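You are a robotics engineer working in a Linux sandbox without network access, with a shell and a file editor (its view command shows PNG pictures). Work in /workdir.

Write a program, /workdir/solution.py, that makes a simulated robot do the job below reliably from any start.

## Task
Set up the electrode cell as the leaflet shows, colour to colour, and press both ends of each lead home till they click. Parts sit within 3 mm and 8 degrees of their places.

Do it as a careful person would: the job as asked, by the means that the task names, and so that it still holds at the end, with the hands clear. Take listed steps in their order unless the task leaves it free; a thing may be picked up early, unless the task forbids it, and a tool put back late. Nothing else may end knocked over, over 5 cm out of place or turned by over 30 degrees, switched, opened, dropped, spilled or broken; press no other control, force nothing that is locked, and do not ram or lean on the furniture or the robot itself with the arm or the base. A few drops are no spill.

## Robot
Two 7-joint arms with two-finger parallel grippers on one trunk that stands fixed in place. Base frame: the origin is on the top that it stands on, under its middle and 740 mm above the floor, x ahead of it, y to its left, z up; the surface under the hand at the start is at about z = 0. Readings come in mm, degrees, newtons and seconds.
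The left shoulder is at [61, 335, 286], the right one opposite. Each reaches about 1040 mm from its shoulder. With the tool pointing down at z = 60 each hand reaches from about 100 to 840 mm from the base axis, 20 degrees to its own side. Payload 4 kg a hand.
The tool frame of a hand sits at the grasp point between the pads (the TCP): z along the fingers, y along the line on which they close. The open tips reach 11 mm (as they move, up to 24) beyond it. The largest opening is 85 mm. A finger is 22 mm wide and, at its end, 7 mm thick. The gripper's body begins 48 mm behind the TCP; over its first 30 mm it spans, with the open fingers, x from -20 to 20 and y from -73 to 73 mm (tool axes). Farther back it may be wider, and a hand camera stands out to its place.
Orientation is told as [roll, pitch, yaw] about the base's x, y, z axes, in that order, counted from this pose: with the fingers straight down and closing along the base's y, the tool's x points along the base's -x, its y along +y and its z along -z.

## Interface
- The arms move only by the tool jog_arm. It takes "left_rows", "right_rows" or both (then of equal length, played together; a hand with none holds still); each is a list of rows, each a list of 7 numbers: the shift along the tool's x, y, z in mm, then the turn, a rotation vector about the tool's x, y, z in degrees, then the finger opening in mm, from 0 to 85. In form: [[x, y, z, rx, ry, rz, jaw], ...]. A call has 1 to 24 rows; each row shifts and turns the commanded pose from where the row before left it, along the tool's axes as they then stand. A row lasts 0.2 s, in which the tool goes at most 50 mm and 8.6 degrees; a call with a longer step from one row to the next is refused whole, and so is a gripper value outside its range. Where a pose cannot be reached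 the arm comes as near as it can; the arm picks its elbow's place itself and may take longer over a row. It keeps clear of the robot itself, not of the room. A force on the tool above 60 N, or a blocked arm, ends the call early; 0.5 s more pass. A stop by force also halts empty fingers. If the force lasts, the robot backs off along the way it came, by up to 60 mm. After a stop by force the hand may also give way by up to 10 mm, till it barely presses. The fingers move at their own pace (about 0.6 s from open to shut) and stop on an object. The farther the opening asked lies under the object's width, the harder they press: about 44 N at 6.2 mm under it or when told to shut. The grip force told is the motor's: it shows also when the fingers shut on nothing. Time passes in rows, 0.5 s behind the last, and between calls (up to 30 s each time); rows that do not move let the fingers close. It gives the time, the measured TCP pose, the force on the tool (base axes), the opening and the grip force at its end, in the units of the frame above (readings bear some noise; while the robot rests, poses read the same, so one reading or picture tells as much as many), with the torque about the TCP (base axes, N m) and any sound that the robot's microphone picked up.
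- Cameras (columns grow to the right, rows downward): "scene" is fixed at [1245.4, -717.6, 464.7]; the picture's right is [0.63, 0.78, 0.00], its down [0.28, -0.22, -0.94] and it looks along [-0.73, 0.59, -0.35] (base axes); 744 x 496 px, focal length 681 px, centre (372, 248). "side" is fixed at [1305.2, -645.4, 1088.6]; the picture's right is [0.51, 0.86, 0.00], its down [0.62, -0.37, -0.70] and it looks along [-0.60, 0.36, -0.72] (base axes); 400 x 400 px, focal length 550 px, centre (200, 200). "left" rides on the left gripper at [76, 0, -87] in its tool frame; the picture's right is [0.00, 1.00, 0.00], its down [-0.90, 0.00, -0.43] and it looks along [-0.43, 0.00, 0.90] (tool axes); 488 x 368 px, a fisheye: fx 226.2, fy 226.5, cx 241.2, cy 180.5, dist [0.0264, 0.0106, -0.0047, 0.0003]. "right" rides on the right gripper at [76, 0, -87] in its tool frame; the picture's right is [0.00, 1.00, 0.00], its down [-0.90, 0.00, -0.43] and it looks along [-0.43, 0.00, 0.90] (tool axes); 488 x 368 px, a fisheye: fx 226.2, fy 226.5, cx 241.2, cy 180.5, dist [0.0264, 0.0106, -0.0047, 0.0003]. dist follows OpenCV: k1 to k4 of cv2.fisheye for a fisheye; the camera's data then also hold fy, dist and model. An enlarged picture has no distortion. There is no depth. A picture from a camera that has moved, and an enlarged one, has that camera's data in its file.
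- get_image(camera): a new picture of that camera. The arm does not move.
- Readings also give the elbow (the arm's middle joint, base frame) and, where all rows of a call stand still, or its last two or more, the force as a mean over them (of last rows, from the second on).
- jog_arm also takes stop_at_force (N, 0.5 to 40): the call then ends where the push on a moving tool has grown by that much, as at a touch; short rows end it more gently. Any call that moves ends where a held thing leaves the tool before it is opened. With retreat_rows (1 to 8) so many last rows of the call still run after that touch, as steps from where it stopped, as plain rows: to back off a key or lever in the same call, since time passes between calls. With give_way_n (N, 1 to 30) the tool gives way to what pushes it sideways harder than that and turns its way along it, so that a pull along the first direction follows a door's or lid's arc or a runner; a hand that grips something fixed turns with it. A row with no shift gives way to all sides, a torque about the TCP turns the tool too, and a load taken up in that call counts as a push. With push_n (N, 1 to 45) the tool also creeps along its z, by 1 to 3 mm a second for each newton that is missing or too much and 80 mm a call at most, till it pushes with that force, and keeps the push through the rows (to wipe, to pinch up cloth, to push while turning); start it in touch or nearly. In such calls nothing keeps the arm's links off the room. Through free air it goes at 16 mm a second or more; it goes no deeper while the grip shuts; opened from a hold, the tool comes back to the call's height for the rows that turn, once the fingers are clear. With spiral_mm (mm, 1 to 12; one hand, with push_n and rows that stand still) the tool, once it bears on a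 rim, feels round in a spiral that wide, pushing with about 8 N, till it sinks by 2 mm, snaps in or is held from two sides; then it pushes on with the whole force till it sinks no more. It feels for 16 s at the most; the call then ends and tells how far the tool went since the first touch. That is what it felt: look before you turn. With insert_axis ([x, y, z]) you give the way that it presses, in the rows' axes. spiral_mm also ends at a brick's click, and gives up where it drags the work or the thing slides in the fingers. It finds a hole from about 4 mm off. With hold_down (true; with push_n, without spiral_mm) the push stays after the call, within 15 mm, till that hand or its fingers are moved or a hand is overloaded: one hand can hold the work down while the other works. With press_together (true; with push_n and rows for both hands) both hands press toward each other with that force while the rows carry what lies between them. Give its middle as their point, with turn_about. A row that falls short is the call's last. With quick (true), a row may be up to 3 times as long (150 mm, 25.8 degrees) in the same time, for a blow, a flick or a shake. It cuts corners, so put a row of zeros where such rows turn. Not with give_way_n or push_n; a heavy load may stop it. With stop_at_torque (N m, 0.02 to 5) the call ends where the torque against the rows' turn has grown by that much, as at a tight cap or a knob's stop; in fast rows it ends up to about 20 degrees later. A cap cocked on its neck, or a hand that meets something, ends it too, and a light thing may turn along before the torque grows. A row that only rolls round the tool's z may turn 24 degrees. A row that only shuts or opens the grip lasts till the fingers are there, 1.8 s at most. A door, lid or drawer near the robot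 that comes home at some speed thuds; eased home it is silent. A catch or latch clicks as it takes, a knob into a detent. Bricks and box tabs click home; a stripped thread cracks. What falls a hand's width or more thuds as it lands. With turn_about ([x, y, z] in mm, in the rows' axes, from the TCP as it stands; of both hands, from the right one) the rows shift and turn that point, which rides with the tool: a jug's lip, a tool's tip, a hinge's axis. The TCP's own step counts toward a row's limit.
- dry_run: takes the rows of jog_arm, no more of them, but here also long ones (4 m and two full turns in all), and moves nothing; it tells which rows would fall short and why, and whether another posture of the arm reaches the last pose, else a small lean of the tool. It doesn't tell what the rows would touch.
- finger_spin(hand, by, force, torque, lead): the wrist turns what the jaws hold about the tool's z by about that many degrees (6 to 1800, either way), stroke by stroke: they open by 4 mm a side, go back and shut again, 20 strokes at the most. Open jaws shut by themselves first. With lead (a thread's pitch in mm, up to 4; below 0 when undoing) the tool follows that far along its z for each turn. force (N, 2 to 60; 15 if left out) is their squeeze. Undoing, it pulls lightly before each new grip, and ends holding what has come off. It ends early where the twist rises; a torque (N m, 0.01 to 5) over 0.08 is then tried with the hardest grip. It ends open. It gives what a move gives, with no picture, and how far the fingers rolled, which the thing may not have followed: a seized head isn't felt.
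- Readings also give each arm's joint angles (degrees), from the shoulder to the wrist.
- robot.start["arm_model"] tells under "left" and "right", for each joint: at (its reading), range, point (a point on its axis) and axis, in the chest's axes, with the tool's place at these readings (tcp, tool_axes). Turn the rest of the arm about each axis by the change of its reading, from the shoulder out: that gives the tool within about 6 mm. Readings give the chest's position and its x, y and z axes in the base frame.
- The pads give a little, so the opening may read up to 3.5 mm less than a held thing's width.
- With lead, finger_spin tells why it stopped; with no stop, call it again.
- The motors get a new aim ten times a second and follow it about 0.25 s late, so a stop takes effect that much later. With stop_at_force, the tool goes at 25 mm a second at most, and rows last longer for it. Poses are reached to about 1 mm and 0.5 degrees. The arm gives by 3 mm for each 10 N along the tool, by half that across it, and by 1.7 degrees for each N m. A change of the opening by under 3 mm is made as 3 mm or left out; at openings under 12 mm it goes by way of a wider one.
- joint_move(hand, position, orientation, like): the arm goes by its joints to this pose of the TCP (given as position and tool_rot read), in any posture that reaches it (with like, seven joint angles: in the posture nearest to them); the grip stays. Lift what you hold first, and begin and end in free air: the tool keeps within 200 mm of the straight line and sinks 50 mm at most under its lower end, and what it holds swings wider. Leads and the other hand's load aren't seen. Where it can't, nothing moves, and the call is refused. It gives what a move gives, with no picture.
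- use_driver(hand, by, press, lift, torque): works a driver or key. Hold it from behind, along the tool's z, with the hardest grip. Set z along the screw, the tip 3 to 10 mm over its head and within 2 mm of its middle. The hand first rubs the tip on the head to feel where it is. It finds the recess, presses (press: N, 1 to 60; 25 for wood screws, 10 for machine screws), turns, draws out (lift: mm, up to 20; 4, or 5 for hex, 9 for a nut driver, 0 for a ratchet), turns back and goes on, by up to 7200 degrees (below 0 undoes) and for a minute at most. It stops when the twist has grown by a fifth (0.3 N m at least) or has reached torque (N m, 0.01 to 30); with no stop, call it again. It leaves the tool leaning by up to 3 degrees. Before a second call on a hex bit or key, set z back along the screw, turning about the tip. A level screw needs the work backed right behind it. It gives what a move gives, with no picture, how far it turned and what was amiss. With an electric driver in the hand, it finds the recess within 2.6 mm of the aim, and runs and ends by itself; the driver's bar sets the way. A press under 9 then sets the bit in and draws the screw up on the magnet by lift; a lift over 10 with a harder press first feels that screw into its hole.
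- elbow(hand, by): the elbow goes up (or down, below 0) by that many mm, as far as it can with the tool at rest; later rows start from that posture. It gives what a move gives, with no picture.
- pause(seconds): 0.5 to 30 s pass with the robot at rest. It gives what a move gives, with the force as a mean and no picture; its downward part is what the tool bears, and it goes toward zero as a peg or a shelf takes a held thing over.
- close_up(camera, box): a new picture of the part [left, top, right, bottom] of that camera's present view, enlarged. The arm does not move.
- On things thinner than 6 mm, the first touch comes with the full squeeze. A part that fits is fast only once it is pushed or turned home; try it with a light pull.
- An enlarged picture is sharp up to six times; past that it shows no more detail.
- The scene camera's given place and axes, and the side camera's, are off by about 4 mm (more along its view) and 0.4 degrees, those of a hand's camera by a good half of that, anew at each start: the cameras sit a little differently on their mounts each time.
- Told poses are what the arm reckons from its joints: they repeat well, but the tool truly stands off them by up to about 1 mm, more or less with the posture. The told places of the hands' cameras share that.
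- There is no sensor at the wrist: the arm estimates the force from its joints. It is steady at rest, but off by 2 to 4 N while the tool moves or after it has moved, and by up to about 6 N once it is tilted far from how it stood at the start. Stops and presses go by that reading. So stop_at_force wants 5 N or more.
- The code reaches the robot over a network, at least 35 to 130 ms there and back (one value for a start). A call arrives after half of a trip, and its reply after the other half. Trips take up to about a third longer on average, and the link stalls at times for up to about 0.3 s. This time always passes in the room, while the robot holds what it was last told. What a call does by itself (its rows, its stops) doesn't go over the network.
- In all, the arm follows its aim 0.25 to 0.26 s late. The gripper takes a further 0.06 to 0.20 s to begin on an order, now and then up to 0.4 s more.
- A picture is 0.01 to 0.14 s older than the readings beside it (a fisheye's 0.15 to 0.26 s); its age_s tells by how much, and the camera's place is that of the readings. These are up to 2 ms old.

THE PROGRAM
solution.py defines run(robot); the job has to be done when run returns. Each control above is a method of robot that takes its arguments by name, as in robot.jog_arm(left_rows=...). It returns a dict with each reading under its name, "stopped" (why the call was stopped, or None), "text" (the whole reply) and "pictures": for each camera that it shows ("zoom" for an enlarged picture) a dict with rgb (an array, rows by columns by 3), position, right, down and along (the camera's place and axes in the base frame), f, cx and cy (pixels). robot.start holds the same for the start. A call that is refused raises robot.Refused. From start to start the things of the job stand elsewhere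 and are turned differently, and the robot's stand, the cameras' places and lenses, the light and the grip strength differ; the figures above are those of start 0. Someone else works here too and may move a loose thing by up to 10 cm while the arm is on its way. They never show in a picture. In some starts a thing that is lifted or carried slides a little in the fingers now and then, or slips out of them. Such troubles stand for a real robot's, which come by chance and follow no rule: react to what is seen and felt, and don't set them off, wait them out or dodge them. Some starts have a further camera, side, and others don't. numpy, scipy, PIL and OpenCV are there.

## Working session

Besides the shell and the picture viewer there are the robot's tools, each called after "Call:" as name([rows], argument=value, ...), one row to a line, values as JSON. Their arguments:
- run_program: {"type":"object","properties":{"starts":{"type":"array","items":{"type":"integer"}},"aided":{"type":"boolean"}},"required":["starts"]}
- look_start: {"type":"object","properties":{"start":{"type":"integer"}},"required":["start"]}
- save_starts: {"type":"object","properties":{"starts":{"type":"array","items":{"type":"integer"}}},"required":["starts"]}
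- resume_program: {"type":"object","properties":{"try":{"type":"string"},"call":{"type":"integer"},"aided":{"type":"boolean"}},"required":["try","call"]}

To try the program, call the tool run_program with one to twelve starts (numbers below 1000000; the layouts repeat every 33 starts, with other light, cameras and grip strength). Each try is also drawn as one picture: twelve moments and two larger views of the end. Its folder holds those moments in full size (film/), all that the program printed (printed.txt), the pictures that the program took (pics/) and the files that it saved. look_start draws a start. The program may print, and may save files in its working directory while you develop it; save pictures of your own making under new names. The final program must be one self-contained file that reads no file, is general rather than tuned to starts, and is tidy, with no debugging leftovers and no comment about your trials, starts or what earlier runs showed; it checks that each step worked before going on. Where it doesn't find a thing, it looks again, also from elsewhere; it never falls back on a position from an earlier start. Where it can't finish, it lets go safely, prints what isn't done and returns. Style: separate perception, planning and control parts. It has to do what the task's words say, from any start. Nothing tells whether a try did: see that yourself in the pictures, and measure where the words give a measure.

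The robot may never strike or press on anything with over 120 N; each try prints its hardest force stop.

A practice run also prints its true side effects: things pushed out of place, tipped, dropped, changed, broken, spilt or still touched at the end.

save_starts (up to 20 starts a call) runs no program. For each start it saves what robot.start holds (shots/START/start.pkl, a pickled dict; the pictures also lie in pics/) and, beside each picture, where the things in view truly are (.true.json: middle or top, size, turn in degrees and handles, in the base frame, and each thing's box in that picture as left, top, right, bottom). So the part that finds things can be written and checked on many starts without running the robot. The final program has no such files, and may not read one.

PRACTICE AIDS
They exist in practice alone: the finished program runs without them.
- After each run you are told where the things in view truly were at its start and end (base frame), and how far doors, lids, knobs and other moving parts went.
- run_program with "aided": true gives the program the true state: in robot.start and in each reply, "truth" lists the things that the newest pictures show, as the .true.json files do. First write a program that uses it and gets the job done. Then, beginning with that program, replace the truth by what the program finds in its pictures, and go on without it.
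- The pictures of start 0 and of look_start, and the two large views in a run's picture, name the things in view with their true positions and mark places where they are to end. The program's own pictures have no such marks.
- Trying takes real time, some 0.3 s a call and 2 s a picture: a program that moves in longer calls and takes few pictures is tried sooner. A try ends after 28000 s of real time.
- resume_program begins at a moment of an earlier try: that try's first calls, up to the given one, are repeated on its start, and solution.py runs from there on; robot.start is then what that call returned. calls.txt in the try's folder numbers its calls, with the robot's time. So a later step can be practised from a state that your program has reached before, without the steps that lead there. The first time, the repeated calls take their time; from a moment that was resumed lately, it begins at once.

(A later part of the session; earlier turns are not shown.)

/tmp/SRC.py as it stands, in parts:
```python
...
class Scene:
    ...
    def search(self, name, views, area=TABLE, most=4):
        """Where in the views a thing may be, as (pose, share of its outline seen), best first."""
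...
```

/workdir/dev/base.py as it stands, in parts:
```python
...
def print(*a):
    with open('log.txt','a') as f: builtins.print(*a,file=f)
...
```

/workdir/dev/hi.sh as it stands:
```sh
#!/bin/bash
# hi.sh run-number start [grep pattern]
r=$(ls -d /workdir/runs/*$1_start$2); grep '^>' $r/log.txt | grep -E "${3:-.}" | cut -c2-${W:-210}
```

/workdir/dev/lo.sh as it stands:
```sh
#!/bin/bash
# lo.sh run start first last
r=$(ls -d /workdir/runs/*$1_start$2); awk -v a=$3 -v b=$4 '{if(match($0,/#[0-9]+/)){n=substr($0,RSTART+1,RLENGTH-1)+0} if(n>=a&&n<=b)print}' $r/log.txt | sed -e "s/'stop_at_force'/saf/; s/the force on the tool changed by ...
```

View /tmp/v.png

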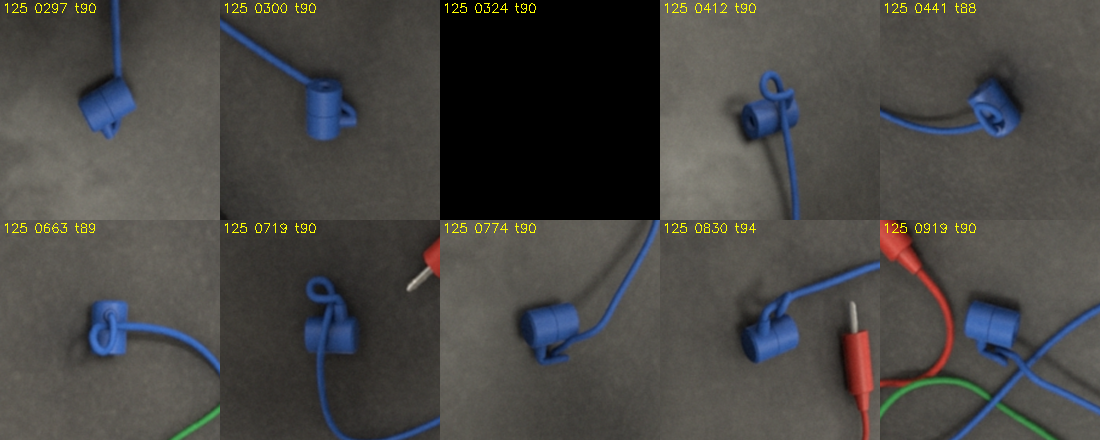

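```bash
cd /workdir && W=190 dev/hi.sh 060 125 "blue|THREAD|shake" | grep -v "sketch\|refine\|ends \[" | awk '{if(match($0,/#[0-9]+/)){n=substr($0,RSTART+1,RLENGTH-1)+0} if(n>1250)print}' | head -12; echo; W=175 dev/hi.sh 060 115 "connector|plug|WEDG|THREAD|shake|unthr" | grep -v "sketch\|refine\|put_down.*  $\| fetch.*  $\|  take.*  $" | grep -v "ends \[[^{]*$" | head -90
```

```text
 #1251 lay_out blue connector  
  #1265 sight blue connector = [ 4.9  0.8 25.1]z[0.79, 0.01, -0.61]y-140.3 
  #1272 sight blue connector = [ 4.7  0.8 25.5]z[0.79, 0.03, -0.61]y-140.3 
  #1328 let_go blue connector  [ 468.6 -104.2  136. ]z[0.02, -0.01, 1.0]y69.0  true#1328 [458, -42, 164] y-161 t165 
 #1328 insert blue connector = False 
 #1344 check blue connector = False [ 468.6 -104.2  136. ]z[0.02, -0.01, 1.0]y69.0  true#1344 [480, -66, 49] y176 t131 
#1344 attempt blue connector TROUBLE the blue connector isn't in its seat true#1344 [480, -66, 49] y176 t131

#254 inspect_end blue connector = True [480.1   3.4   7.6]z[0.78, -0.63, -0.01]y50.8 d[-1.6  1.8 -0.1] true#254 [481, 6, 8] y51 t90 
      ends ['green connector'] {'green connector'} WEDGED {'green connector'} [179, 64, 30]
#263 inspect_end green connector = True [625.9 -16.6   7.3]z[0.51, 0.86, -0.08]y148.5 d[-1.8  0.5 -0.3] true#263 [622, -16, 8] y152 t90 
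      ends ['red connector'] {'green connector'} WEDGED {'green connector', 'red connector'} [0, 22, 115]
#272 inspect_end red connector = True [ 591.  -323.1    7.6]z[-0.37, 0.93, 0.02]y-158.7 d[-3.  -0.7 -0.1] true#272 [587, -324, 7] y-156 t90 
      ends ['green plug'] {'green connector'} WEDGED {'green connector', 'red connector'} [0, 124, 225]
 #281 inspect_end green plug = True [ 717.4 -290.8    6.6]z[0.97, -0.25, 0.03]y75.9 d[-3.4  1.4  0.6] true#281 [714, -291, 6] y-109 t90 
 #281 plan_fetch green plug = Plan(4.5 tilt 90 G[ 4.1 20.3  5. ] to [ 522.8 -256.7    6. ]z[0.97, -0.25, 0.0]y75.5) 
  #290 take green plug  
  #294 lay_out green plug  
   #303 let_go green plug  [ 522.5 -255.5    7. ]z[0.97, -0.25, 0.0]y75.6  true#303 [515, -249, 8] y-94 t78 
#303 shake_out green  cpu5
      ends [] {'green connector'} WEDGED {'green connector', 'red connector'} [14, 32, 28]
#312 inspect_end blue connector = False [480.1   3.4   7.6]z[0.78, -0.63, -0.01]y50.8  true#312 [686, -144, 13] y76 t75 
      ends ['blue plug'] {'green connector'} WEDGED {'green connector', 'red connector'} [166, 175, 0]
#336 inspect_end blue connector = False 
      ends ['blue connector'] {'green connector', 'blue connector'} WEDGED {'green connector', 'red connector'} [159, 45, 232]
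#345 inspect_end blue connector = True [ 686.8 -145.1    9.8]z[-0.26, -0.91, 0.33]y89.0  true#345 [686, -144, 13] y76 t75 
      ends ['green connector'] {'blue connector'} WEDGED {'red connector'} [97, 62, 0]
      ends ['green connector', 'green plug'] {'blue connector'} WEDGED {'red connector'} [140, 216, 63]
#363 inspect_end green connector = True [ 500.4 -322.9    7.4]z[-0.95, 0.3, -0.03]y72.7 d[97.1  9.5 -0.1] true#363 [500, -320, 8] y72 t90 cpu8
      ends ['red connector'] {'blue connector'} WEDGED {'red connector'} [187, 297, 143]
      ends ['red connector'] {'blue connector'} WEDGED {'red connector'} [17, 156, 97]
#381 inspect_end red connector = True [ 637.4 -375.1    8.3]z[-0.99, 0.09, 0.11]y-93.4 d[ 46.4 -51.9   0.7] true#381 [636, -379, 8] y-94 t90 cpu5
      ends ['red plug'] {'blue connector'} WEDGED {'red connector'} [0, 0, 128]
      ends ['red plug'] {'blue connector'} WEDGED {'red connector'} [106, 94, 236]
 #400 inspect_end red plug = True [ 745.6 -224.4    9.1]z[0.13, 0.99, 0.03]y-7.8 d[-71.8  12.3   3. ] true#400 [745, -228, 6] y174 t90 cpu5
 #400 plan_fetch red plug = Plan(4.8 tilt -90 G[  1.8 -20.8  -0.8] to [ 703.3 -330.7    6. ]z[0.13, 0.99, 0.0]y-7.7) 
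  #409 take red plug  
  #413 lay_out red plug  
   #422 let_go red plug  [ 703.4 -329.8   10.9]z[0.13, 0.99, 0.0]y-7.7  true#422 [701, -335, 9] y-30 t97 
#422 shake_out red  cpu8
      ends ['blue connector']  WEDGED {'red connector'} [147, 63, 34]
#431 inspect_end blue connector = True [ 688.3 -145.1    9.2]z[0.27, 0.94, -0.22]y121.9 d[ 1.5 -0.1 -0.7] true#431 [686, -144, 13] y76 t75 
      ends ['green connector', 'green plug']  WEDGED {'red connector'} [140, 182, 129]
#440 inspect_end green connector = True [ 501.3 -323.2    6.3]z[-0.97, 0.26, -0.01]y75.0 d[ 0.9 -0.4 -1.2] true#440 [500, -320, 8] y73 t90 cpu4
#458 inspect_end red connector = True [ 449.  -350.2    9.1]z[-0.06, 0.06, 1.0]y-132.2 d[ 45.8 -17.8   1.6] true#458 [445, -352, 11] y-135 t0 cpu5
 #467 inspect_end blue connector = True [ 688.1 -145.     9.2]z[0.27, 0.94, -0.21]y113.8 d[-0.2  0.1  0.1] true#467 [686, -144, 13] y76 t75 
 #467 plan_install blue connector = Plan(inf) 
 #467 plan_fetch blue connector = Plan(19.9 tilt 127 G[17.9 10.3 -2.3] to [ 642.8 -256.1    7.5]z[0.28, 0.96, 0.0]y163.8) 
 #473 inspect_cord blue connector = z[25, 39, 54, 68, 80, 87, 88, 83, 76, 66, 58] e[5, 1, 1, 1, 1, 1, 1, 1, 0, 1, 1] [ 688.1 -145.     9.2]z[0.27, 0.94, -0.21]y113.8  true#47
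 #473 plan_hoist blue connector = Hoist(10.8 at [ 658.9 -191.4  100.8] hang 132 to [ 343.1 -297.7  156.5]) 
 #479 hoist blue connector TROUBLE something is under the fingers true#479 [686, -144, 13] y76 t75
#479 attempt blue connector TROUBLE something is under the fingers true#479 [686, -144, 13] y76 t75
 #491 check blue connector = False [ 688.1 -145.     9.2]z[0.27, 0.94, -0.21]y113.8  true#491 [686, -144, 13] y76 t75 
      ends ['blue connector']  THREADED {'blue connector'} [120, 46, 88]
 #500 inspect_end blue connector = True [ 688.1 -144.5    9.5]z[0.24, 0.96, -0.12]y124.9 d[0.  0.5 0.2] true#500 [686, -144, 13] y76 t75 
 #500 plan_install blue connector = Plan(inf) 
 #500 plan_fetch blue connector = Plan(10.6 tilt 107 G[19.4  7.9 -1.1] to [ 702.8 -255.7    7.5]z[-0.7, -0.72, 0.0]y-44.3) 
  #509 take blue connector  
   #519 let_go blue connector  [ 703.2 -254.9    9.6]z[-0.7, -0.72, -0.0]y-45.8  true#519 [713, -242, 7] y8 t90 
 #528 inspect_end blue connector = True [ 711.9 -242.3    7.3]z[0.13, -0.99, 0.02]y7.2 d[ 8.7 12.6 -2.4] true#528 [713, -242, 7] y8 t90 
 #528 plan_install blue connector = Plan(10.7 tilt -90 G[-8.3 20.5  9.5] to [ 468.3 -103.6  146.8]z[0.0, -0.0, 1.0]y160.8) 
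 #528 plan_fetch blue connector = Plan(9.6 tilt 75 G[-4.4 20.6 -6.9] to [ 402.8 -257.4    7.5]z[0.61, -0.79, 0.0]y37.5) 
 #536 take blue connector TROUBLE something is under the fingers true#536 [719, -242, 7] y32 t90
#536 attempt blue connector TROUBLE something is under the fingers true#536 [719, -242, 7] y32 t90
 #545 inspect_end green connector = True [ 500.1 -317.6    8.9]z[-0.91, 0.29, -0.29]y75.4 d[-1.2  5.6  2.6] true#545 [499, -314, 11] y79 t107 cpu5
 #545 plan_install green connector = Plan(30.5 tilt 90 G[  7.2 -20.7 -10.5] to [ 442.1 -132.4  147.1]z[0.0, 0.0, 1.0]y-44.3) 
 #545 plan_fetch green connector = Plan(16.2 tilt -57 G[  4.6 -22.3  -0.2] to [ 703.1 -295.7    7.5]z[-0.98, -0.22, 0.0]y102.6) 
 #551 inspect_cord green connector = z[10, 13, 17, 18, 10, 3, 3, 6, 9, 6, 4] e[1, 9, 9, 1, 1, 1, 1, 1, 1, 1, 2] [ 500.1 -317.6    8.9]z[-0.91, 0.29, -0.29]y75.4  true#551 [49
 #551 plan_hoist green connector = Hoist(15.4 at [ 563.6 -247.2   26.6] hang 152 to [ 343.1 -297.7  176.5]) 
  #560 take green connector  
   #569 let_go green connector  [ 702.9 -296.6    8.6]z[-0.98, -0.22, -0.0]y102.7  true#569 [694, -292, 12] y120 t90 
 #580 inspect_end green connector = True [ 696.6 -293.9   11.5]z[-0.8, -0.59, 0.14]y126.3 d[-6.3  2.7  2.8] true#580 [694, -292, 12] y120 t90 cpu3
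 #580 plan_install green connector = Plan(24.0 tilt -90 G[  0.3 -22.6 -14.5] to [ 442.1 -132.4  147.1]z[0.0, 0.0, 1.0]y-24.3) 
 #580 plan_fetch green connector = Plan(9.6 tilt -75 G[  0.3 -21.6  -8.7] to [ 402.8 -257.4    7.5]z[0.11, -0.99, 0.0]y-173.6) 
  #589 take green connector  
   #598 let_go green connector  [ 403.2 -257.6    9.1]z[0.11, -0.99, 0.0]y-173.8  true#598 [400, -255, 9] y-155 t74 
 #607 inspect_end green connector = True [ 404.5 -254.5   10.1]z[0.34, -0.9, 0.29]y-153.3 d[1.3 3.1 1. ] true#607 [400, -255, 9] y-155 t74 cpu5
 #607 plan_install green connector = Plan(9.2 tilt 30 G[ -5.9 -15.4  14.1] to [ 442.1 -132.4  147.1]z[0.0, 0.0, 1.0]y-149.3) 
 #616 take green connector  
 #620 lay_out green connector  
  #629 sight green connector = [ 8.7 -1.1 20.7]z[0.46, -0.01, -0.89]y71.1 
  #684 let_go green connector  [ 442.4 -131.2  143.9]z[-0.01, 0.0, 1.0]y-149.4  true#684 [425, -127, 130] y-156 t93 
 #684 insert green connector = False 
 #699 check green connector = False [ 442.4 -131.2  143.9]z[-0.01, 0.0, 1.0]y-149.4  true#699 [425, -127, 130] y-156 t93 
#699 attempt green connector TROUBLE the green connector isn't in its seat true#699 [425, -127, 130] y-156 t93
 #711 check green connector = False [ 442.4 -131.2  143.9]z[-0.01, 0.0, 1.0]y-149.4  true#711 [425, -127, 130] y-156 t93 
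 #720 inspect_end green connector = True [ 428.3 -127.4  125.5]z[-0.55, 0.83, 0.08]y-130.8 d[-14.1   3.8 -18.4] true#720 [425, -127, 130] y-156 t93 cpu6
 #720 plan_install green connector = Plan(inf) 
 #720 plan_fetch green connector = Plan(6.4 tilt -128 G[23.9  4.  -1.9] to [ 523.1 -296.7    7.5]z[-0.55, 0.84, 0.0]y-146.6) 
  #729 take green connector  
   #738 let_go green connector  [ 523.7 -296.4    9.9]z[-0.55, 0.83, -0.0]y-146.6  true#738 [515, -307, 6] y-121 t88 
      ends ['green connector'] {'green connector'} [201, 294, 251]
      ends ['green plug'] {'green connector'} [99, 114, 153]
 #756 inspect_end green connector = False [ 353.2 -314.5    4. ]z[-0.66, -0.74, -0.08]y161.1 d[-170.5  -18.2   -5.9] true#756 [515, -307, 6] y-121 t88 cpu7
      ends [] {'green connector'} [309, 78, 269]
 #768 inspect_end green connector = False 
 #786 inspect_end green connector = True [ 519.  -303.8    5.9]z[-0.87, 0.49, 0.0]y-119.6  true#786 [515, -307, 6] y-121 t88 cpu6
 #786 plan_install green connector = Plan(7.4 tilt -90 G[-11.9  18.6   9.5] to [ 442.1 -132.4  147.1]z[0.0, 0.0, 1.0]y150.7) 
```

```bash
cd /workdir && cat src/e_plan.py
```

```text
class Handling(NamedTuple):
    """How a kind of part is gripped, by its round body, and put in."""
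    width: float
    body: tuple                         # the stretch of its axis that the pads may hold
    bite: float                         # how much of that they should
    steepest: float                     # how far the fingers may lean from that axis as it goes in
    gape: float                         # the opening to come with, the one to hold with and the one to let go with
    hold: float
    leave: float
    lift: float                         # how far it is lifted clear
    entry: float                        # how far it goes into its seat
    mouth: float                        # how far the seat's mouth lies behind the seated part's origin


HOVER = 60.0                            # the hand takes a last look from so far before a grasp
STANDOFF = 16.0                         # and with the part so far before its seat's mouth
STRADDLE = 40.0                         # the opening with one finger inside the glass and one outside
TOPPLE = 14.0                           # how far the top of a magnet on its rim is dragged to tip it over
DANGLE = 400.0                          # how far a lead reaches down from the end that is held
DROOP = {"connector": 32 * X, "plug": 38 * Z}         # where it hangs then, in that end's frame
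CORD_GAPE = 16.0                        # the opening to come to a cable with
HANDLING = {
    "glass": Handling(56, (25, 60), 22, 45, 72, 52, 66, 15, 11, 11),
    "magnet": Handling(19, (0, 11), 6.5, 0, 29, 14, 21, 15, 45, 45),
    "lid": Handling(60, (8, 22), 12, 30, 76, 55, 70, 15, 10, 8),
    "electrode": Handling(12, (-14, 14), 17, 105, 22, 6, 18, 48, 44, -14),
    "connector": Handling(15, (-10.5, 10.5), 13, 105, 22, 5, 21, 25, 10, -15),
    "plug": Handling(12, (-7, 14), 19, 105, 20, 3, 18, 25, 14, -14),
}


def centred(name, held):
    """How a round part lies in the tool frame once the pads have closed on its sides or its ends."""
    along = axis(held, 2)
    flat = unit(along * (Y if abs(along[1]) > 0.75 else X + Z))
    place = middle(name, held) if name != "lid" else origin(held)
    R = turn(unit(np.cross(along, flat)), angle(along, flat))
    return pose(place * [1, 0, 1], R) @ shifted(held, -place)


def load_spheres(name, held):
    """Spheres round a part that lies so in the tool frame."""
    rows = []
    for T, half, _ in placed(held, KINDS[name].solids):
        radius = min(half)
        spans = [np.linspace(radius - h, h - radius, int(np.ceil((h - radius) / radius * 1.5)) + 1) for h in half]
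        rows += [(*centre, radius) for centre in carry(T, block(*spans))]
    return np.array(rows)


def covered(G, stations, tip):
    """Which of these places on a part's axis the pads cover."""
    line = carry(invert(G), stations[:, None] * Z)
    return (abs(line[..., 0]) < 10.5) & (line[..., 2] < tip - 1.5) & (line[..., 2] > tip - 30)


def grasps(name, T, least=0.45):
    """Tool poses on a part, in its own frame, and how poor a hold each gives."""
    how, upright = HANDLING[sort_of(name)], is_upright(T)
    low, high = how.body
    if upright:
        rolls, stations = np.arange(0, 180, 15), high - np.array([0.5, 0.75][:1 + (name != "magnet")]) * how.bite
    else:                                                 # close level with the table
        rolls, stations = np.degrees(np.arctan2(T[2, 1], T[2, 0])) + np.array([0, -10, 10]), np.arange(low - 6, high + 7, 2)
    roll, tilt, station, flip = grid(rolls, np.arange(-150, 151, 15), stations, [0, 180])
    keep = abs(tilt) <= (45 if upright else 150)
    roll, tilt, station, flip = roll[keep], tilt[keep], station[keep], flip[keep]
    G = spin(X, 180 * (T[2, 2] < -0.7)) @ pose(station[:, None] * Z, turn(Z, roll) @ turn(Y, tilt) @ DOWN @ turn(Z, flip))
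    tools, tip = T @ G, tip_reach(how.width)
    down = -tools[:, 2, 2]
    corner = 11 * abs(tools[:, 2, 0]) + (how.gape / 2 + 7) * abs(tools[:, 2, 1])
    floor = T[2, 3] - (how.width / 2 if not upright else {"electrode": 100, "connector": 10.5}.get(sort_of(name), 0))
    depth = np.minimum(np.interp(abs(tilt), [0, 90], [how.bite / 2, 7]),
                       (tools[:, 2, 3] - corner - floor - 2) / np.maximum(down, 0.05))
    G = G @ pose((depth - tip)[:, None] * Z)
    held = 0.5 * covered(G, np.arange(low + 0.25, high, 0.5), tip).sum(1)
    weight = 12 if sort_of(name) in TAILS and least > 0.3 else 4        # what is to click needs a firm hold
    cost = weight * (1 - np.minimum(held / (0.88 * how.bite - 0.5), 1)) + (1 - down) + 5 * abs(tools[:, 2, 1])
    keep = (held >= least * how.bite) & (down > 0.45)
    G, cost = G[keep], cost[keep]
    own = Obstacles(KINDS[name].solids[1:], -np.inf)
    cost += squeeze(np.minimum(*(own.room(G, hand_spheres(w)) for w in (how.gape, how.width))) + 0.5) / 2
    return G[np.isfinite(cost)], cost[np.isfinite(cost)]


def squeeze(room):
    """The cost of having so little room."""
    return np.where(room > 0.3, 4 * np.exp(-np.maximum(room, 0) / 2.5), np.inf)


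def backed(tools, distance):
    return tools @ pose(-distance * Z)


def cheapest(cost, likeness=None):
    """The indices of the finite costs, lowest first; of those that are alike, only the lowest."""
    order = np.argsort(cost)[:np.isfinite(cost).sum()]
    if likeness is None or not len(order):
        return order
    return order[np.sort(np.unique(np.round(likeness[order]), axis=0, return_index=True)[1])]


def manner(name, G):
    """What tells grasps apart as a part goes in: their roll doesn't, unless the part's own does."""
    return np.c_[G[:, 2, 0] * 10, G[:, 2, 2] * 10, G[:, 2, 3] / 2, G[:, 0, :2] * 10 * (name == "lid"),
                 G[:, 0, :3] * (sort_of(name) == "connector")]


def reach_costs(arm, world, tools, gape):
    """Postures and costs to come to these tool poses with open fingers, and to lift from them."""
    postures, cost = arm.best_postures(np.stack([backed(tools, HOVER), tools, shifted(tools, 50 * Z)], 1), world)
    live = np.isfinite(cost)
    cost[live] += 2 * squeeze(np.min([world.room(backed(tools[live], d), hand_spheres(gape)) for d in (0, 20, HOVER)], 0))
    return postures, cost


def shunned(scene, tools):
    """The cost of trying again much like what went wrong."""
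    return sum(5 * np.exp(-(distance / 30) ** 2 - (degrees / 20) ** 2)
               for distance, degrees in (gap(miss, tools) for miss in scene.misses))


def tangle(tools, gape, strands):
    """The cost of the cables and ends that would get under the open fingers, or between them and be snagged."""
    cost = np.zeros(len(tools))
    for places, snag, touch in strands:
        local, radii = carry(invert(tools), places[:, :3]), places[:, 3]
        behind = tip_reach(gape) + 1 + radii - local[..., 2]
        x, y = abs(local[..., 0]) - radii, abs(local[..., 1]) - radii - gape / 2
        within = (behind > 0) & (x < np.interp(behind, [36, 46], [12, 22]))
        between, under = within & (y < 0), within & (y > -2 * radii) & (y < np.interp(behind, [0, 8, 38, 48], [8, 14, 15, 36]))
        flat, thick = places[:, 2] < 4.5, radii > 3.6
        cost += np.maximum(between * np.where(flat, min(0.3 * snag, 5), snag),
                           under * np.where(thick, 12, np.where(flat, touch, max(3, snag / 6, touch)))).max(-1, initial=0)
    return cost


def pick_costs(arm, scene, name, tools, gape):
    """Postures and costs to take a part from where it is with the hand at these poses."""
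    world = scene.obstacles([name], -5)
    postures, cost = reach_costs(arm, world, tools, gape)
    live = np.isfinite(cost)
    lifted = np.min([world.room(shifted(tools[live], height * Z), hand_spheres(gape - 6)) for height in (18, 36, 54)], 0)
    cost[live] += squeeze(lifted + 1) + shunned(scene, tools[live]) + tangle(tools[live], gape, scene.strands(name))
    return postures, cost


def is_overhung(scene, name):
    """Whether a loose end of a lead would catch on something as it is lifted."""
    if sort_of(name) not in TAILS:
        return False
    spheres = load_spheres(name, scene.poses[name])
    return scene.obstacles([name], -5).clearance(spheres[:, :3] + np.arange(15, 70, 8)[:, None, None] * Z, spheres[:, 3]).min() < -1


def seat_costs(arm, scene, name, G, goals):
    """Postures and costs to put a part, gripped so, into each of the goals."""
    host, how = SEATS[name][0], HANDLING[sort_of(name)]
    world = scene.obstacles([name, host if host != "potentiostat" else "glass"], -5)
    tools = goals @ G
    before = shifted(tools, axis(goals[0], 2) * (how.entry + STANDOFF))
    postures, cost = arm.best_postures(np.stack([before, tools, backed(tools, 40)], 1), world)
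    if angle(axis(G, 2), -Z) > how.steepest + 1:
        cost += np.inf
    live = np.isfinite(cost)
    if live.any():
        closed, open_ = hand_spheres(how.width), hand_spheres(how.leave)
        cost[live] += squeeze(np.min([world.room(before[live], closed), world.room(tools[live], closed),
                                      *(world.room(backed(tools[live], d), open_) for d in (0, 15, 40))], 0))
        cost[live] += shunned(scene, tools[live]) + 4 * np.exp(-np.maximum(scene.stubs().room(tools[live], closed), 0) / 4)
    return postures, cost


def seat_options(scene, name):
    """The poses that a part may take in its seat, and their costs."""
    sort, seat = sort_of(name), scene.seat(name)
    goals = seat @ spin(Z, np.arange(0, 360, 360 if sort == "lid" else 5 if sort == "connector" else 10))
    cost = np.zeros(len(goals))
    if sort == "magnet":                                  # the fingers don't reach the glass's floor
        goals = shifted(goals, 14 * Z)
    if sort == "connector":                               # its cable should run clear of the others, toward its plug
        cable = carry(goals, TAILS[sort] + np.arange(-7, 33, 4)[:, None] * X)
        for other in (other for other in CONNECTORS if other != name):
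            weight, width = (5, 12) if other in scene.seated else (14, 18)
            hindrance = weight * np.exp(-(norm((cable - origin(scene.seat(other)))[..., :2]).min(1) / width) ** 2)
            cost += hindrance - hindrance.min()
        plug_at = origin(scene.seat(name.replace("connector", "plug")) @ pose(150 * Z))
        cost += (angle(axis(goals, 0), (plug_at - origin(seat)) * [1, 1, 0]) / 130) ** 2
    return goals, cost


class Plan(NamedTuple):
    cost: float = np.inf                # infinity if there is no way
    grasp: np.ndarray = None            # the tool in the part's frame
    gape: float = 0.0
    pick_posture: np.ndarray = None
    goal: np.ndarray = None             # the part's pose
    place_posture: np.ndarray = None


def plan_seat(arm, scene, name, grasp, posture):
    """The best way for a part that is gripped so to go into its seat, from about this posture."""
    goals, goal_costs = seat_options(scene, name)
    postures, cost = seat_costs(arm, scene, name, grasp, goals)
    cost += goal_costs + 0.5 * abs(postures - posture).max(1)
    return Plan(cost.min(), grasp, HANDLING[sort_of(name)].gape, posture, goals[cost.argmin()], postures[cost.argmin()])


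def plan_install(arm, scene, name):
    """The best way to take a part from where it is to its seat."""
    T, best = scene.poses[name], Plan()
    G, hold_costs = grasps(name, T)
    if not len(G) or is_overhung(scene, name):
        return best
    picks, costs = pick_costs(arm, scene, name, T @ G, HANDLING[sort_of(name)].gape)
    costs += hold_costs
    for i in cheapest(costs, manner(name, G)):
        if costs[i] + 0.5 < best.cost:
            plan = plan_seat(arm, scene, name, G[i], picks[i])
            best = min(best, plan._replace(cost=plan.cost + costs[i]), key=lambda one: one.cost)
    return best


def free_spots(scene, name):
    """Places on the table before the potentiostat to put a part down on, and the cost of how hemmed in they are."""
    x, y = grid(np.arange(-190, 171, 60), [-140, -180, -215])
    places, world = carry(scene.poses["potentiostat"], np.c_[x, y, 0 * x]) * [1, 1, 0], scene.tethered(name, 0, [name])
    places = places[norm(places - world.leash[0]) < world.leash[1]]
    room = Obstacles(world.solids, -np.inf).distance(places + 8 * Z) - KINDS[name].size
    cost = 2 * np.exp(-room / 25) + (name not in PLUGS) * np.exp((abs(places[:, 1]) - TABLE[1][1] + 90) / 30)
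    for colour in LEADS:
        ends = [origin(scene.poses[end]) * [1, 1, 0] for end in ends_of(colour) if end in scene.poses and end != name]
        if ends:
            cost += 4 * np.exp(-norm(places[:, None] - np.linspace(ends[0], ends[-1], 20)).min(1) / 35)
        if colour != colour_of(name) and colour in scene.cables:
            cost += 4 * np.exp(-norm(places[:, None] - scene.cables[colour][:, :3]).min(1, initial=np.inf) / 25)
    cost += sum(3 * np.exp(-(norm(places - origin(T)) / 50) ** 2) for part, T in scene.laid if part == name)
    return places[room > 10], cost[room > 10]


def handy_poses(arm, scene, name):
    """Poses on the free spots, and the costs of taking a part from them to its seat. Once the end of a lead
    is let go, its cable may roll it level and turn it a little."""
    T, how, world = scene.poses[name], HANDLING[sort_of(name)], scene.obstacles([name], -5)
    places, crowding = free_spots(scene, name)
    if not is_upright(T):
        height, R = how.width / 2, frame(axis(T, 2) * [1, 1, 0], axis(T, 0))
    elif sort_of(name) in TAILS:
        height, R = how.width / 2, frame(X, Z)
    else:
        height, R = T[2, 3] - scene.ground(name), T[:3, :3]
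    level = frame(R[:, 2], R[:, 0] * [1, 1, 0]) if abs(R[2, 0]) < 0.7 else R
    spots, yaws = places[:, None] + height * Z, turn(Z, np.arange(0, 360, 30))
    poses, settled = (pose(spots, yaws @ attitude).reshape(-1, 4, 4) for attitude in (R, level))
    goals, goal_costs = seat_options(scene, name)
    G, hold_costs = grasps(name, pose(height * Z, level))
    kinds = cheapest(np.where(angle(axis(G, 2), -Z) > how.steepest + 1, np.inf, hold_costs), manner(name, G))[:60]
    rest = np.array([hold_costs[i] + (seat_costs(arm, scene, name, G[i], goals)[1] + goal_costs).min() for i in kinds])
    cost = np.full(len(poses), np.inf)
    for i in cheapest(rest)[:4 * bool(len(poses))]:
        cost = np.minimum(cost, rest[i] + reach_costs(arm, world, settled @ G[kinds[i]], how.gape)[1])
    cost = cost.reshape(-1, len(yaws))
    cost = 0.5 * cost + 0.25 * sum(np.minimum(np.roll(cost, side, 1), cost + 6) for side in (-1, 1))
    again = sum(2 * np.exp(-(angle(axis(poses, 2), axis(T, 2)) / 30) ** 2) for part, T in scene.laid if part == name)
    return poses, (cost + crowding[:, None]).ravel() + again


def plan_fetch(arm, scene, name, poses, onward):
    """The best way to put a part down in one of the handy poses. For that any hold will do, also one by its
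    ends or a skew one, in which the closing fingers turn it. The cost is that of going on from there,
    or that of the grip if it is greater."""
    T, how, world = scene.poses[name], HANDLING[sort_of(name)], scene.obstacles([name], -5)
    G, hold_costs = grasps(name, T, 0.2)
    if not len(G) or not np.isfinite(onward).any() or is_overhung(scene, name):
        return Plan()
    poses, onward = poses[np.isfinite(onward)], onward[np.isfinite(onward)]
    distance, degrees = gap(T, poses)
    stations = np.arange(-30.0, 30)
    pads = covered(G, stations + np.mean(how.body) * (name == "glass"), tip_reach(how.width))
    off_middle = abs(pads @ stations) / np.maximum(pads.sum(1), 1)
    holds = [(0, 0)] if is_upright(T) else [(0, skew) for skew in (0, -15, 15, -30, 30, -45, 45)]
    holds += [(90, skew) for skew in (0, -15, 15, -30, 30) if len(holds) > 1 and sort_of(name) == "connector"]
    best, lowest = Plan(), np.inf
    for across, skew in holds:
        K, gape = spin(T[2, :3], across + skew), how.gape + across / 12 + 32 * np.sin(np.radians(abs(skew)))
        picks, costs = pick_costs(arm, scene, name, T @ K @ G, gape)
        costs += hold_costs + (skew / 22) ** 2 + across / 90 + (off_middle / 2) ** 2 * bool(across or skew)
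        costs += squeeze(np.minimum(Obstacles(KINDS[name].solids, -np.inf).room(K @ G, hand_spheres(gape)) + 2,
                                    Obstacles(KINDS[name].solids[1:], -np.inf).room(K @ G, hand_spheres(gape - 7)) + 2))
        grips = spin(T[2, :3], across) @ G
        for i in cheapest(costs, np.c_[G[:, :3, 2] * 10, G[:, :3, 0]])[:60 if name in CONNECTORS and is_upright(T) else 3]:
            if costs[i] + onward.min() < lowest:
                postures, cost = reach_costs(arm, world, poses @ grips[i], gape)
                cost += costs[i] + onward + distance / 250 + degrees / 90 + 0.5 * abs(postures - picks[i]).max(1)
                if cost.min() < lowest:
                    j, lowest = cost.argmin(), cost.min()
                    best = Plan(max(onward[j], costs[i] - 2), K @ G[i], gape, picks[i], poses[j], postures[j])
    return best


class Hoist(NamedTuple):
    """A way to move an end of a lead by its cable."""
    cost: float = np.inf
    tool: np.ndarray = None             # the pose to grip the cable at
    pick_posture: np.ndarray = None
    hang: float = 0.0                   # how far the end dangles below the fingers
    touchdown: np.ndarray = None        # the pose at which it meets the table again
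    release: np.ndarray = None          # and the one at which it lies there
    place_posture: np.ndarray = None


def plan_hoist(arm, scene, name, cord):
    """The best way to lift an end that the fingers can't get at, and to lay it out on a free spot."""
    world, tip = scene.obstacles([name], -5), tip_reach(CORD_GAPE)
    sure = np.flatnonzero((cord.lengths > 10) & (cord.errors < 4))
    which, tilt, bearing, roll = grid(sure, [0, 20, 40], np.arange(0, 360, 45), np.arange(0, 360, 22.5))
    which, R = which.astype(int), turn(Z, bearing) @ turn(Y, tilt) @ DOWN @ turn(Z, roll)
    askew = abs(cord.directions[which, None] @ R)[:, 0]
    corner = 11 * abs(R[:, 2, 0]) + (CORD_GAPE / 2 + 7) * abs(R[:, 2, 1])
    depth = np.minimum(8.0, (cord.places[which, 2] + 1.5 - corner) / -R[:, 2, 2])
    keep = (askew[:, 1] < 0.4) & (askew[:, 2] < 0.8) & (depth > 1.5) & ((tilt > 0) | (bearing == 0))
    which, tools = which[keep], backed(pose(cord.places[which], R), (tip - depth)[:, None])[keep]
    spots, crowding = free_spots(scene, name)
    if not len(tools) or not len(spots):
        return Hoist()
    own = scene.cables[colour_of(name)]
    strands = [(own[own[:, 3] > 3.6], 14, 1), *scene.strands(name)[2:]]
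    picks, costs = reach_costs(arm, world, tools, CORD_GAPE)
    costs += (3 * askew[keep, 1] + (8 - depth[keep]) / 4 + (cord.lengths / 30 + cord.errors / 3)[which]
              + shunned(scene, tools) + tangle(tools, CORD_GAPE, strands)
              + squeeze(np.min([world.room(shifted(tools, height * Z), hand_spheres(0)) for height in (20, 40, 60)], 0)))
    spot, yaw = grid(range(len(spots)), np.arange(0, 360, 45))
    crowding += 3 * np.exp(-norm(spots - origin(scene.poses[name])) / 60)
    spots, crowding = spots[spot.astype(int)], crowding[spot.astype(int)]
    toward_cell, best = unit((origin(scene.seat("glass")) - spots) * [1, 0.2, 0]), Hoist()
    for i in cheapest(costs, which[:, None] // 3)[:4]:
        length, R = cord.lengths[which[i]], turn(Z, yaw) @ tools[i, :3, :3]
        hang = length + 2 * KINDS[name].size
        touchdown = pose(spots + (hang + tip) * Z, R)
        release = pose(spots + (hang - KINDS[name].size) * toward_cell + (tip + 14) * Z, R)
        world = scene.tethered(name, length, [name])
        postures, cost = arm.best_postures(np.stack([touchdown, release, backed(release, 50)], 1), world)
        cost += (costs[i] + crowding + abs(postures - picks[i]).max(1) + angle(heading(yaw), X) / 90
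                 + squeeze(np.min([world.room(T, hand_spheres(CORD_GAPE)) for T in (touchdown, release)], 0) / 4))
        if cost.min() < best.cost:
            j = cost.argmin()
            best = Hoist(cost[j], tools[i], picks[i], hang, touchdown[j], release[j], postures[j])
    return best


def plan_layout(arm, scene, name, held, plan):
    """Ways to lift a lead by one end, from above the other, and to let the other down on a free spot: four tool poses
    and a posture each. They are near to the pose and the posture in which the held end is to be put down or in."""
    other, world = other_end(name), scene.obstacles()
    spots, crowding = free_spots(scene, other)
    x, y, _ = carry(invert(scene.poses["potentiostat"]), spots).T
    crowding += 6 * np.exp(-norm(spots - origin(plan.goal)) / 60) + abs(x + 130) / 200 + abs(y + 215) / 30
    if not len(spots):
        return []
    spot = spots[crowding.argmin()]
    start = origin(scene.poses[other]) * [1, 1, 0] if other in scene.poses else spot
    places = np.array([start + 280 * Z, start + (DANGLE + 180) * Z, spot + (DANGLE + 180) * Z, spot + (DANGLE - 60) * Z])
    yaw, lean = grid(np.arange(0, 360, 15), [0, 25, 50])
    outward = turn(Z, np.degrees(np.arctan2(*(places - arm.shoulder).T[1::-1])))
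    attitudes = outward @ (turn(Y, -lean) @ turn(Z, yaw) @ (plan.goal @ invert(held))[:3, :3])[:, None]
    wished = pose(places, attitudes) @ pose(-carry(held, DROOP[sort_of(name)]))
    tools = np.array([[arm.raised(T, 0) for T in stops] for stops in wished])
    postures, cost = arm.best_postures(tools[:, ::-1], world, 2.2)
    cost += (gap(tools, wished)[0] @ [0, 0.005, 0.01, 0.03] + lean / 25 + abs(postures - plan.place_posture).max(1)
             + squeeze(world.room(tools, hand_spheres(15)).min(1) / 4))
    if name in scene.threaded:                            # the other hand has to get under it
        cost += lean / 5 + 10 * np.maximum(0.5 - axis(tools[:, 2], 2) @ unit(X - 0.5 * scene.open_side * Y), 0)
    return [(tools[i], arm.solve(tools[i, 0], postures[i], 12)[0]) for i in cheapest(cost)[:5]]


def plan_touch(arm, world, places):
    """The tool pose and the posture to bear down on one of these places with closed fingertips."""
    which, tilt, bearing, roll = grid(range(len(places)), [0, 15, 30], np.arange(0, 360, 45), np.arange(0, 360, 45))
    R = turn(Z, bearing) @ turn(Y, tilt) @ DOWN @ turn(Z, roll)
    corner = 11 * abs(R[:, 2, 0]) + 7 * abs(R[:, 2, 1])
    tools = backed(pose(places[which.astype(int)] + corner[:, None] * Z, R), tip_reach(0))
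    postures, cost = arm.best_postures(np.stack([backed(tools, HOVER), tools], 1), world)
    cost += tilt / 30 + squeeze(np.min([world.room(backed(tools, d), hand_spheres(0)) for d in (0, HOVER)], 0) / 8)
    return [(tools[i], postures[i]) for i in cheapest(cost)[:6]]


def plan_pinch(arm, world, connector):
    """Tool poses and postures to pinch the cable that hangs out of a connector's bore."""
    bearing, tilt, flip = grid(np.arange(0, 360, 15), [90, 70], [0, 180])
    tools = backed(connector @ pose(-36 * Z, turn(Z, bearing) @ turn(Y, tilt) @ turn(Z, flip)), 8)
    postures, cost = arm.best_postures(np.stack([backed(tools, HOVER), tools], 1), world)
    cost += squeeze(np.min([world.room(backed(tools, d), hand_spheres(STRADDLE)) for d in (0, HOVER)], 0))
    return [(tools[i], postures[i]) for i in cheapest(cost)[:6]]


def plan_press(arm, scene, name):
    """Tool poses and postures at which an end is pressed home: by a connector's top, or by the
    shoulder of a plug, with the fingers round its tail."""
    if name in CONNECTORS:
        return plan_touch(arm, scene.obstacles([name, SEATS[name][0]]), carry(scene.seat(name), 10.5 * Z)[None])
    seat, world = scene.seat(name), scene.obstacles([name])
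    tools = pose(carry(seat, (14 + 11) * Z) + (tip_reach(7) - 8) * Z, frame(-Z, axis(seat, 2) * [[1], [-1]]))
    postures, cost = arm.best_postures(np.stack([backed(tools, HOVER), tools], 1), world)
    return [(tools[i], postures[i]) for i in cheapest(cost)]


def plan_topple(arm, scene):
    """How to tip over a magnet that stands on its rim: closed fingertips drag its top toward the more open side.
    Gives the opening, the tool poses at both ends of the stroke, and the posture."""
    T, world = scene.poses["magnet"], scene.obstacles(["magnet"])
    top, ways = middle("magnet", T) + 9.5 * Z, axis(T, 2) * [[1], [-1]]
    way = ways[Obstacles(world.solids, -np.inf).distance(top + 25 * ways).argmax()]
    for tool, posture in plan_touch(arm, world, top[None]):
        return 0, tool, shifted(tool, TOPPLE * way), posture
    raise Trouble("no finger gets at the magnet")


def plan_nudge(arm, scene):
    """How to drag the magnet toward the middle of the glass, or off its rim, with one fingertip on its top while
    the other finger stays outside the wall. Gives the same as plan_topple."""
    T = scene.poses["magnet"]
    glass, magnet = origin(scene.poses["glass"]), middle("magnet", T)
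    stroke = glass - magnet if is_upright(T) else np.copysign(TOPPLE, (glass - magnet) @ axis(T, 2)) * axis(T, 2)
    bearing, flip, lean, radius, share = grid(np.arange(0, 360, 15), [0, 180], [3, 8], np.arange(2, 14), [1, 0.7, 0.5, 0.3])
    spheres, half = hand_spheres(STRADDLE), share[:, None] * stroke * [0.5, 0.5, 0]
    edges = pose(glass + heading(bearing) * radius[:, None] + (15 if is_upright(T) else 23) * Z,
                 turn(Z, bearing - 90) @ turn(X, -lean) @ DOWN)         # of the fingertip, halfway along
    midway = edges @ pose([0, STRADDLE / 2, -tip_reach(STRADDLE)]) @ spin(Z, flip)
    strokes = np.stack([shifted(midway, -half), shifted(midway, half)], 1)
    beside = abs(carry(invert(shifted(edges, -half)), magnet))
    off_top = np.hypot(np.maximum(beside[:, 0] - 10, 0), beside[:, 1])
    points = carry(strokes, spheres[0]) - glass
    wall = np.hypot(norm(points[..., :2]) - 26.5, np.maximum(points[..., 2] - 58.5, 0)) - 1.5 - spheres[1]
    world = scene.obstacles(["glass", "magnet"])
    postures, cost = arm.best_postures(strokes, world)
    cost += (squeeze(wall.min((1, 2))) + squeeze(world.room(strokes, spheres).min(1)) + 4 * (1 - share)
             + squeeze((7.5 if is_upright(T) else 4.5) - off_top))
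    if cost.min() == np.inf:
        raise Trouble("no finger gets at the magnet")
    return STRADDLE, *strokes[cost.argmin()], postures[cost.argmin()]
```

```bash
cd /workdir && cat > /tmp/uf.py <<'E'
import glob,re,sys
import numpy as np
for d in sorted(glob.glob('runs/*_start*')):
    n=int(d.split('/')[1][:3])
    if n not in (55,60): continue
    try: L=open(d+'/log.txt').read().split('\n')
    except: continue
    for i,l in enumerate(L):
        if re.search(r'take \w+ (connector|plug) TROUBLE something',l):
            ms=[x for x in L[i-8:i] if 'jog_a' in x]
            plan=[x for x in L[i-30:i] if 'plan_' in x][-1:]
            st=[x for x in ms if 'stopped' in x]
            print(d[5:],re.search(r'#\d+ take \w+ \w+',l).group(0), re.search(r'Plan\([^t]*tilt \S+',plan[0]).group(0) if plan and 'inf' not in plan[0] else '', [ (re.search(r'\[[^]]*\]',x).group(0),re.search(r'F (\[[^]]*\])',x).group(1),re.search(r'row \d+ of \d+',x).group(0) if 'row' in x else '') for x in st], re.search(r'true.*',l).group(0))
E
python3 /tmp/uf.py | cut -c1-260; dev/lo.sh 060 125 419 423
```

```text
>   #419 refine blue connector = True [ 314.7 -325.1    6.5]z[0.96, 0.25, 0.1]y-80.8 d[ 0.1 -0.4  0. ] true#419 [316, -326, 10] y-75 t90 
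  #420 t636.9 r5 [337.8, -318.6, 63.0] [0, -9, -165] F [-0.1, 0.7, 0.1] o 22.0 {saf: 6.0} 
  #421 t638.3 r4 [335.2, -319.4, 47.1] [0, -9, -165] F [-0.9, -0.4, 0.3] o 22.0 {saf: 6.0} 
  #422 t640.4 r9 [334.3, -319.4, 35.3] [0, -9, -164] F [0.2, 0.5, 2.4] o 22.0 {saf: 6.0} ["STOP 8 (right hand): the force on the tool changed by as much as was asked; the commanded pose now lies on the row's line, as far along as 
  #423 t642.3 r6 [341.6, -317.2, 86.1] [0, -9, -164] F [-0.4, 0.6, -0.3] o 22.0  
>  #423 take blue connector TROUBLE something is under the fingers true#423 [308, -315, 10] y-73 t88
> #423 fetch blue connector TROUBLE something is under the fingers true#423 [308, -315, 10] y-73 t88
>#423 attempt blue connector TROUBLE something is under the fingers true#423 [308, -315, 10] y-73 t88Traceback (most recent call last):
  File "/tmp/uf.py", line 13, in <module>
    print(d[5:],re.search(r'#\d+ take \w+ \w+',l).group(0), re.search(r'Plan\([^t]*tilt \S+',plan[0]).group(0) if plan and 'inf' not in plan[0] else '', [ (re.search(r'\[[^]]*\]',x).group(0),re.search(r'F (\[[^]]*\])',x).group(1),re.search(r'row \d+ of \d+',x).group(0) if 'row' in x else '') for x in st], re.search(r'true.*',l).group(0))
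                                                                                                                                                                                                                                      ^^^^^^^^^^^^^^^^^^^^^^^^^^^^^^^^^^^^
AttributeError: 'NoneType' object has no attribute 'group'
```

```bash
cd /workdir && W=175 dev/hi.sh 060 115 "connector|plug|WEDG|THREAD|shake|unthr" | awk '{if(match($0,/#[0-9]+/)){n=substr($0,RSTART+1,RLENGTH-1)+0} if(n>786)print}' | grep -E "attempt|sight|insert|shake|let_go|plan_install|unthr|hoist" | cut -c1-150| head -70
```

```text
  #814 sight green connector = [ 8.5  1.3 20.7]z[-1.0, 0.0, -0.01]y90.4 
  #832 let_go green connector  [ 442.3 -132.9  148.2]z[0.0, 0.01, 1.0]y150.9  true#832 [441, -131, 148] y150 t0 
 #832 insert green connector = True 
#839 attempt green connector  cpu31
 #854 plan_hoist red connector = Hoist(5.6 at [ 425.6 -325.5   29.6] hang 52 to [ 583.3 -331.4   76.5]) 
 #868 hoist red connector  
 #880 plan_install red connector = Plan(10.4 tilt -75 G[-2.8 20.8 -4.9] to [ 467.4 -130.5  147.2]z[-0.0, -0.01, 1.0]y-144.3) 
#888 attempt red connector TROUBLE something is under the fingers true#888 [556, -352, 54] y-34 t122
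 #918 plan_install red connector = Plan(11.2 tilt -30 G[-4.4 16.1 12.4] to [ 467.4 -130.5  147.2]z[-0.0, -0.01, 1.0]y-119.3) 
   #936 let_go red connector  [ 583.8 -331.5    6.4]z[-0.62, -0.78, -0.0]y-38.5  true#936 [585, -334, 6] y-35 t90 
#953 attempt red connector TROUBLE something is under the fingers true#953 [585, -334, 6] y-36 t90
 #986 plan_install blue connector = Plan(5.4 tilt -75 G[-10.2 -16.   14.6] to [ 468.3 -103.6  146.8]z[0.0, -0.0, 1.0]y60.8) 
  #1009 sight blue connector = [ 8.5  1.8 20.8]z[-0.96, -0.0, -0.27]y-99.9 
  #1030 let_go blue connector  [ 468.5 -103.8  147.2]z[0.0, -0.0, 1.0]y60.7  true#1030 [472, -103, 148] y71 t3 
 #1030 insert blue connector = True 
#1035 attempt blue connector  cpu11
   #1075 let_go red connector  [ 642.4 -255.9    7.5]z[0.6, 0.8, 0.0]y143.2  true#1075 [634, -248, 6] y11 t90 
#1093 attempt red connector TROUBLE something is under the fingers true#1093 [633, -247, 6] y7 t90
   #1132 let_go red connector  [ 582.9 -257.4    8.9]z[0.11, -0.99, 0.01]y6.3  true#1132 [584, -258, 6] y7 t90 
 #1141 plan_install red connector = Plan(11.5 tilt -30 G[-4.8 15.5 11.6] to [ 467.4 -130.5  147.2]z[-0.0, -0.01, 1.0]y-139.3) cpu3
#1153 attempt red connector TROUBLE the fingers don't hold the red connector true#1153 [581, -255, 6] y10 t90
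 #1174 plan_install red connector = Plan(12.1 tilt -90 G[-13.8  18.3  -0.5] to [ 467.4 -130.5  147.2]z[-0.0, -0.01, 1.0]y155.7) cpu4
#1182 attempt red connector TROUBLE something is under the fingers true#1182 [580, -255, 6] y7 t90
 #1203 plan_install red connector = Plan(13.1 tilt 90 G[-13.2  18.7  -0.5] to [ 467.4 -130.5  147.2]z[-0.0, -0.01, 1.0]y155.7) cpu3
   #1222 let_go red connector  [ 523.9 -296.3    7.3]z[0.92, -0.39, 0.0]y67.3  true#1222 [534, -308, 6] y29 t90 
   #1251 let_go red connector  [ 704.4 -296.1    7.8]z[-1.0, 0.02, -0.0]y-91.0  true#1251 [716, -286, 6] y-40 t90 
   #1279 let_go red connector  [ 702.9 -254.7    8.3]z[-0.76, 0.65, 0.0]y-130.9  true#1279 [703, -260, 6] y-96 t88 
 #1288 plan_install red connector = Plan(11.2 tilt -75 G[-7.7 19.5 -4.9] to [ 467.4 -130.5  147.2]z[-0.0, -0.01, 1.0]y-159.3) 
#1296 attempt red connector TROUBLE something is under the fingers true#1296 [702, -260, 6] y-82 t88
 #1321 plan_install red connector = Plan(11.4 tilt -30 G[-5.5 15.3 11.7] to [ 467.4 -130.5  147.2]z[-0.0, -0.01, 1.0]y-139.3) 
#1330 attempt red connector TROUBLE something is under the fingers true#1330 [711, -255, 6] y-81 t88
 #1351 plan_install red connector = Plan(12.8 tilt -75 G[-4.  20.6 -4.9] to [ 467.4 -130.5  147.2]z[-0.0, -0.01, 1.0]y-149.3) 
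   #1370 let_go red connector  [ 643.2 -330.9    8.8]z[-0.79, -0.61, -0.0]y-52.2  true#1370 [644, -335, 6] y-56 t89 
 #1380 plan_install red connector = Plan(10.5 tilt -30 G[-5.5 15.  11.2] to [ 467.4 -130.5  147.2]z[-0.0, -0.01, 1.0]y-139.3) 
#1395 attempt red connector TROUBLE the fingers don't hold the red connector true#1395 [607, -360, 32] y-60 t87
   #1484 let_go red connector  [ 462.8 -331.9    9.2]z[-0.45, 0.89, -0.0]y27.2  true#1484 [462, -331, 10] y54 t90 
   #1511 let_go red connector EXC RuntimeError('dev limit') ['let_go:2224', 'grip:1687', 'jog:1622', 'call:2606']
  #1511 put_down red connector EXC RuntimeError('dev limit') ['let_go:2224', 'grip:1687', 'jog:1622', 'call:2606']
 #1511 fetch red connector EXC RuntimeError('dev limit') ['let_go:2224', 'grip:1687', 'jog:1622', 'call:2606']
#1511 attempt red connector EXC RuntimeError('dev limit') ['let_go:2224', 'grip:1687', 'jog:1622', 'call:2606']
```

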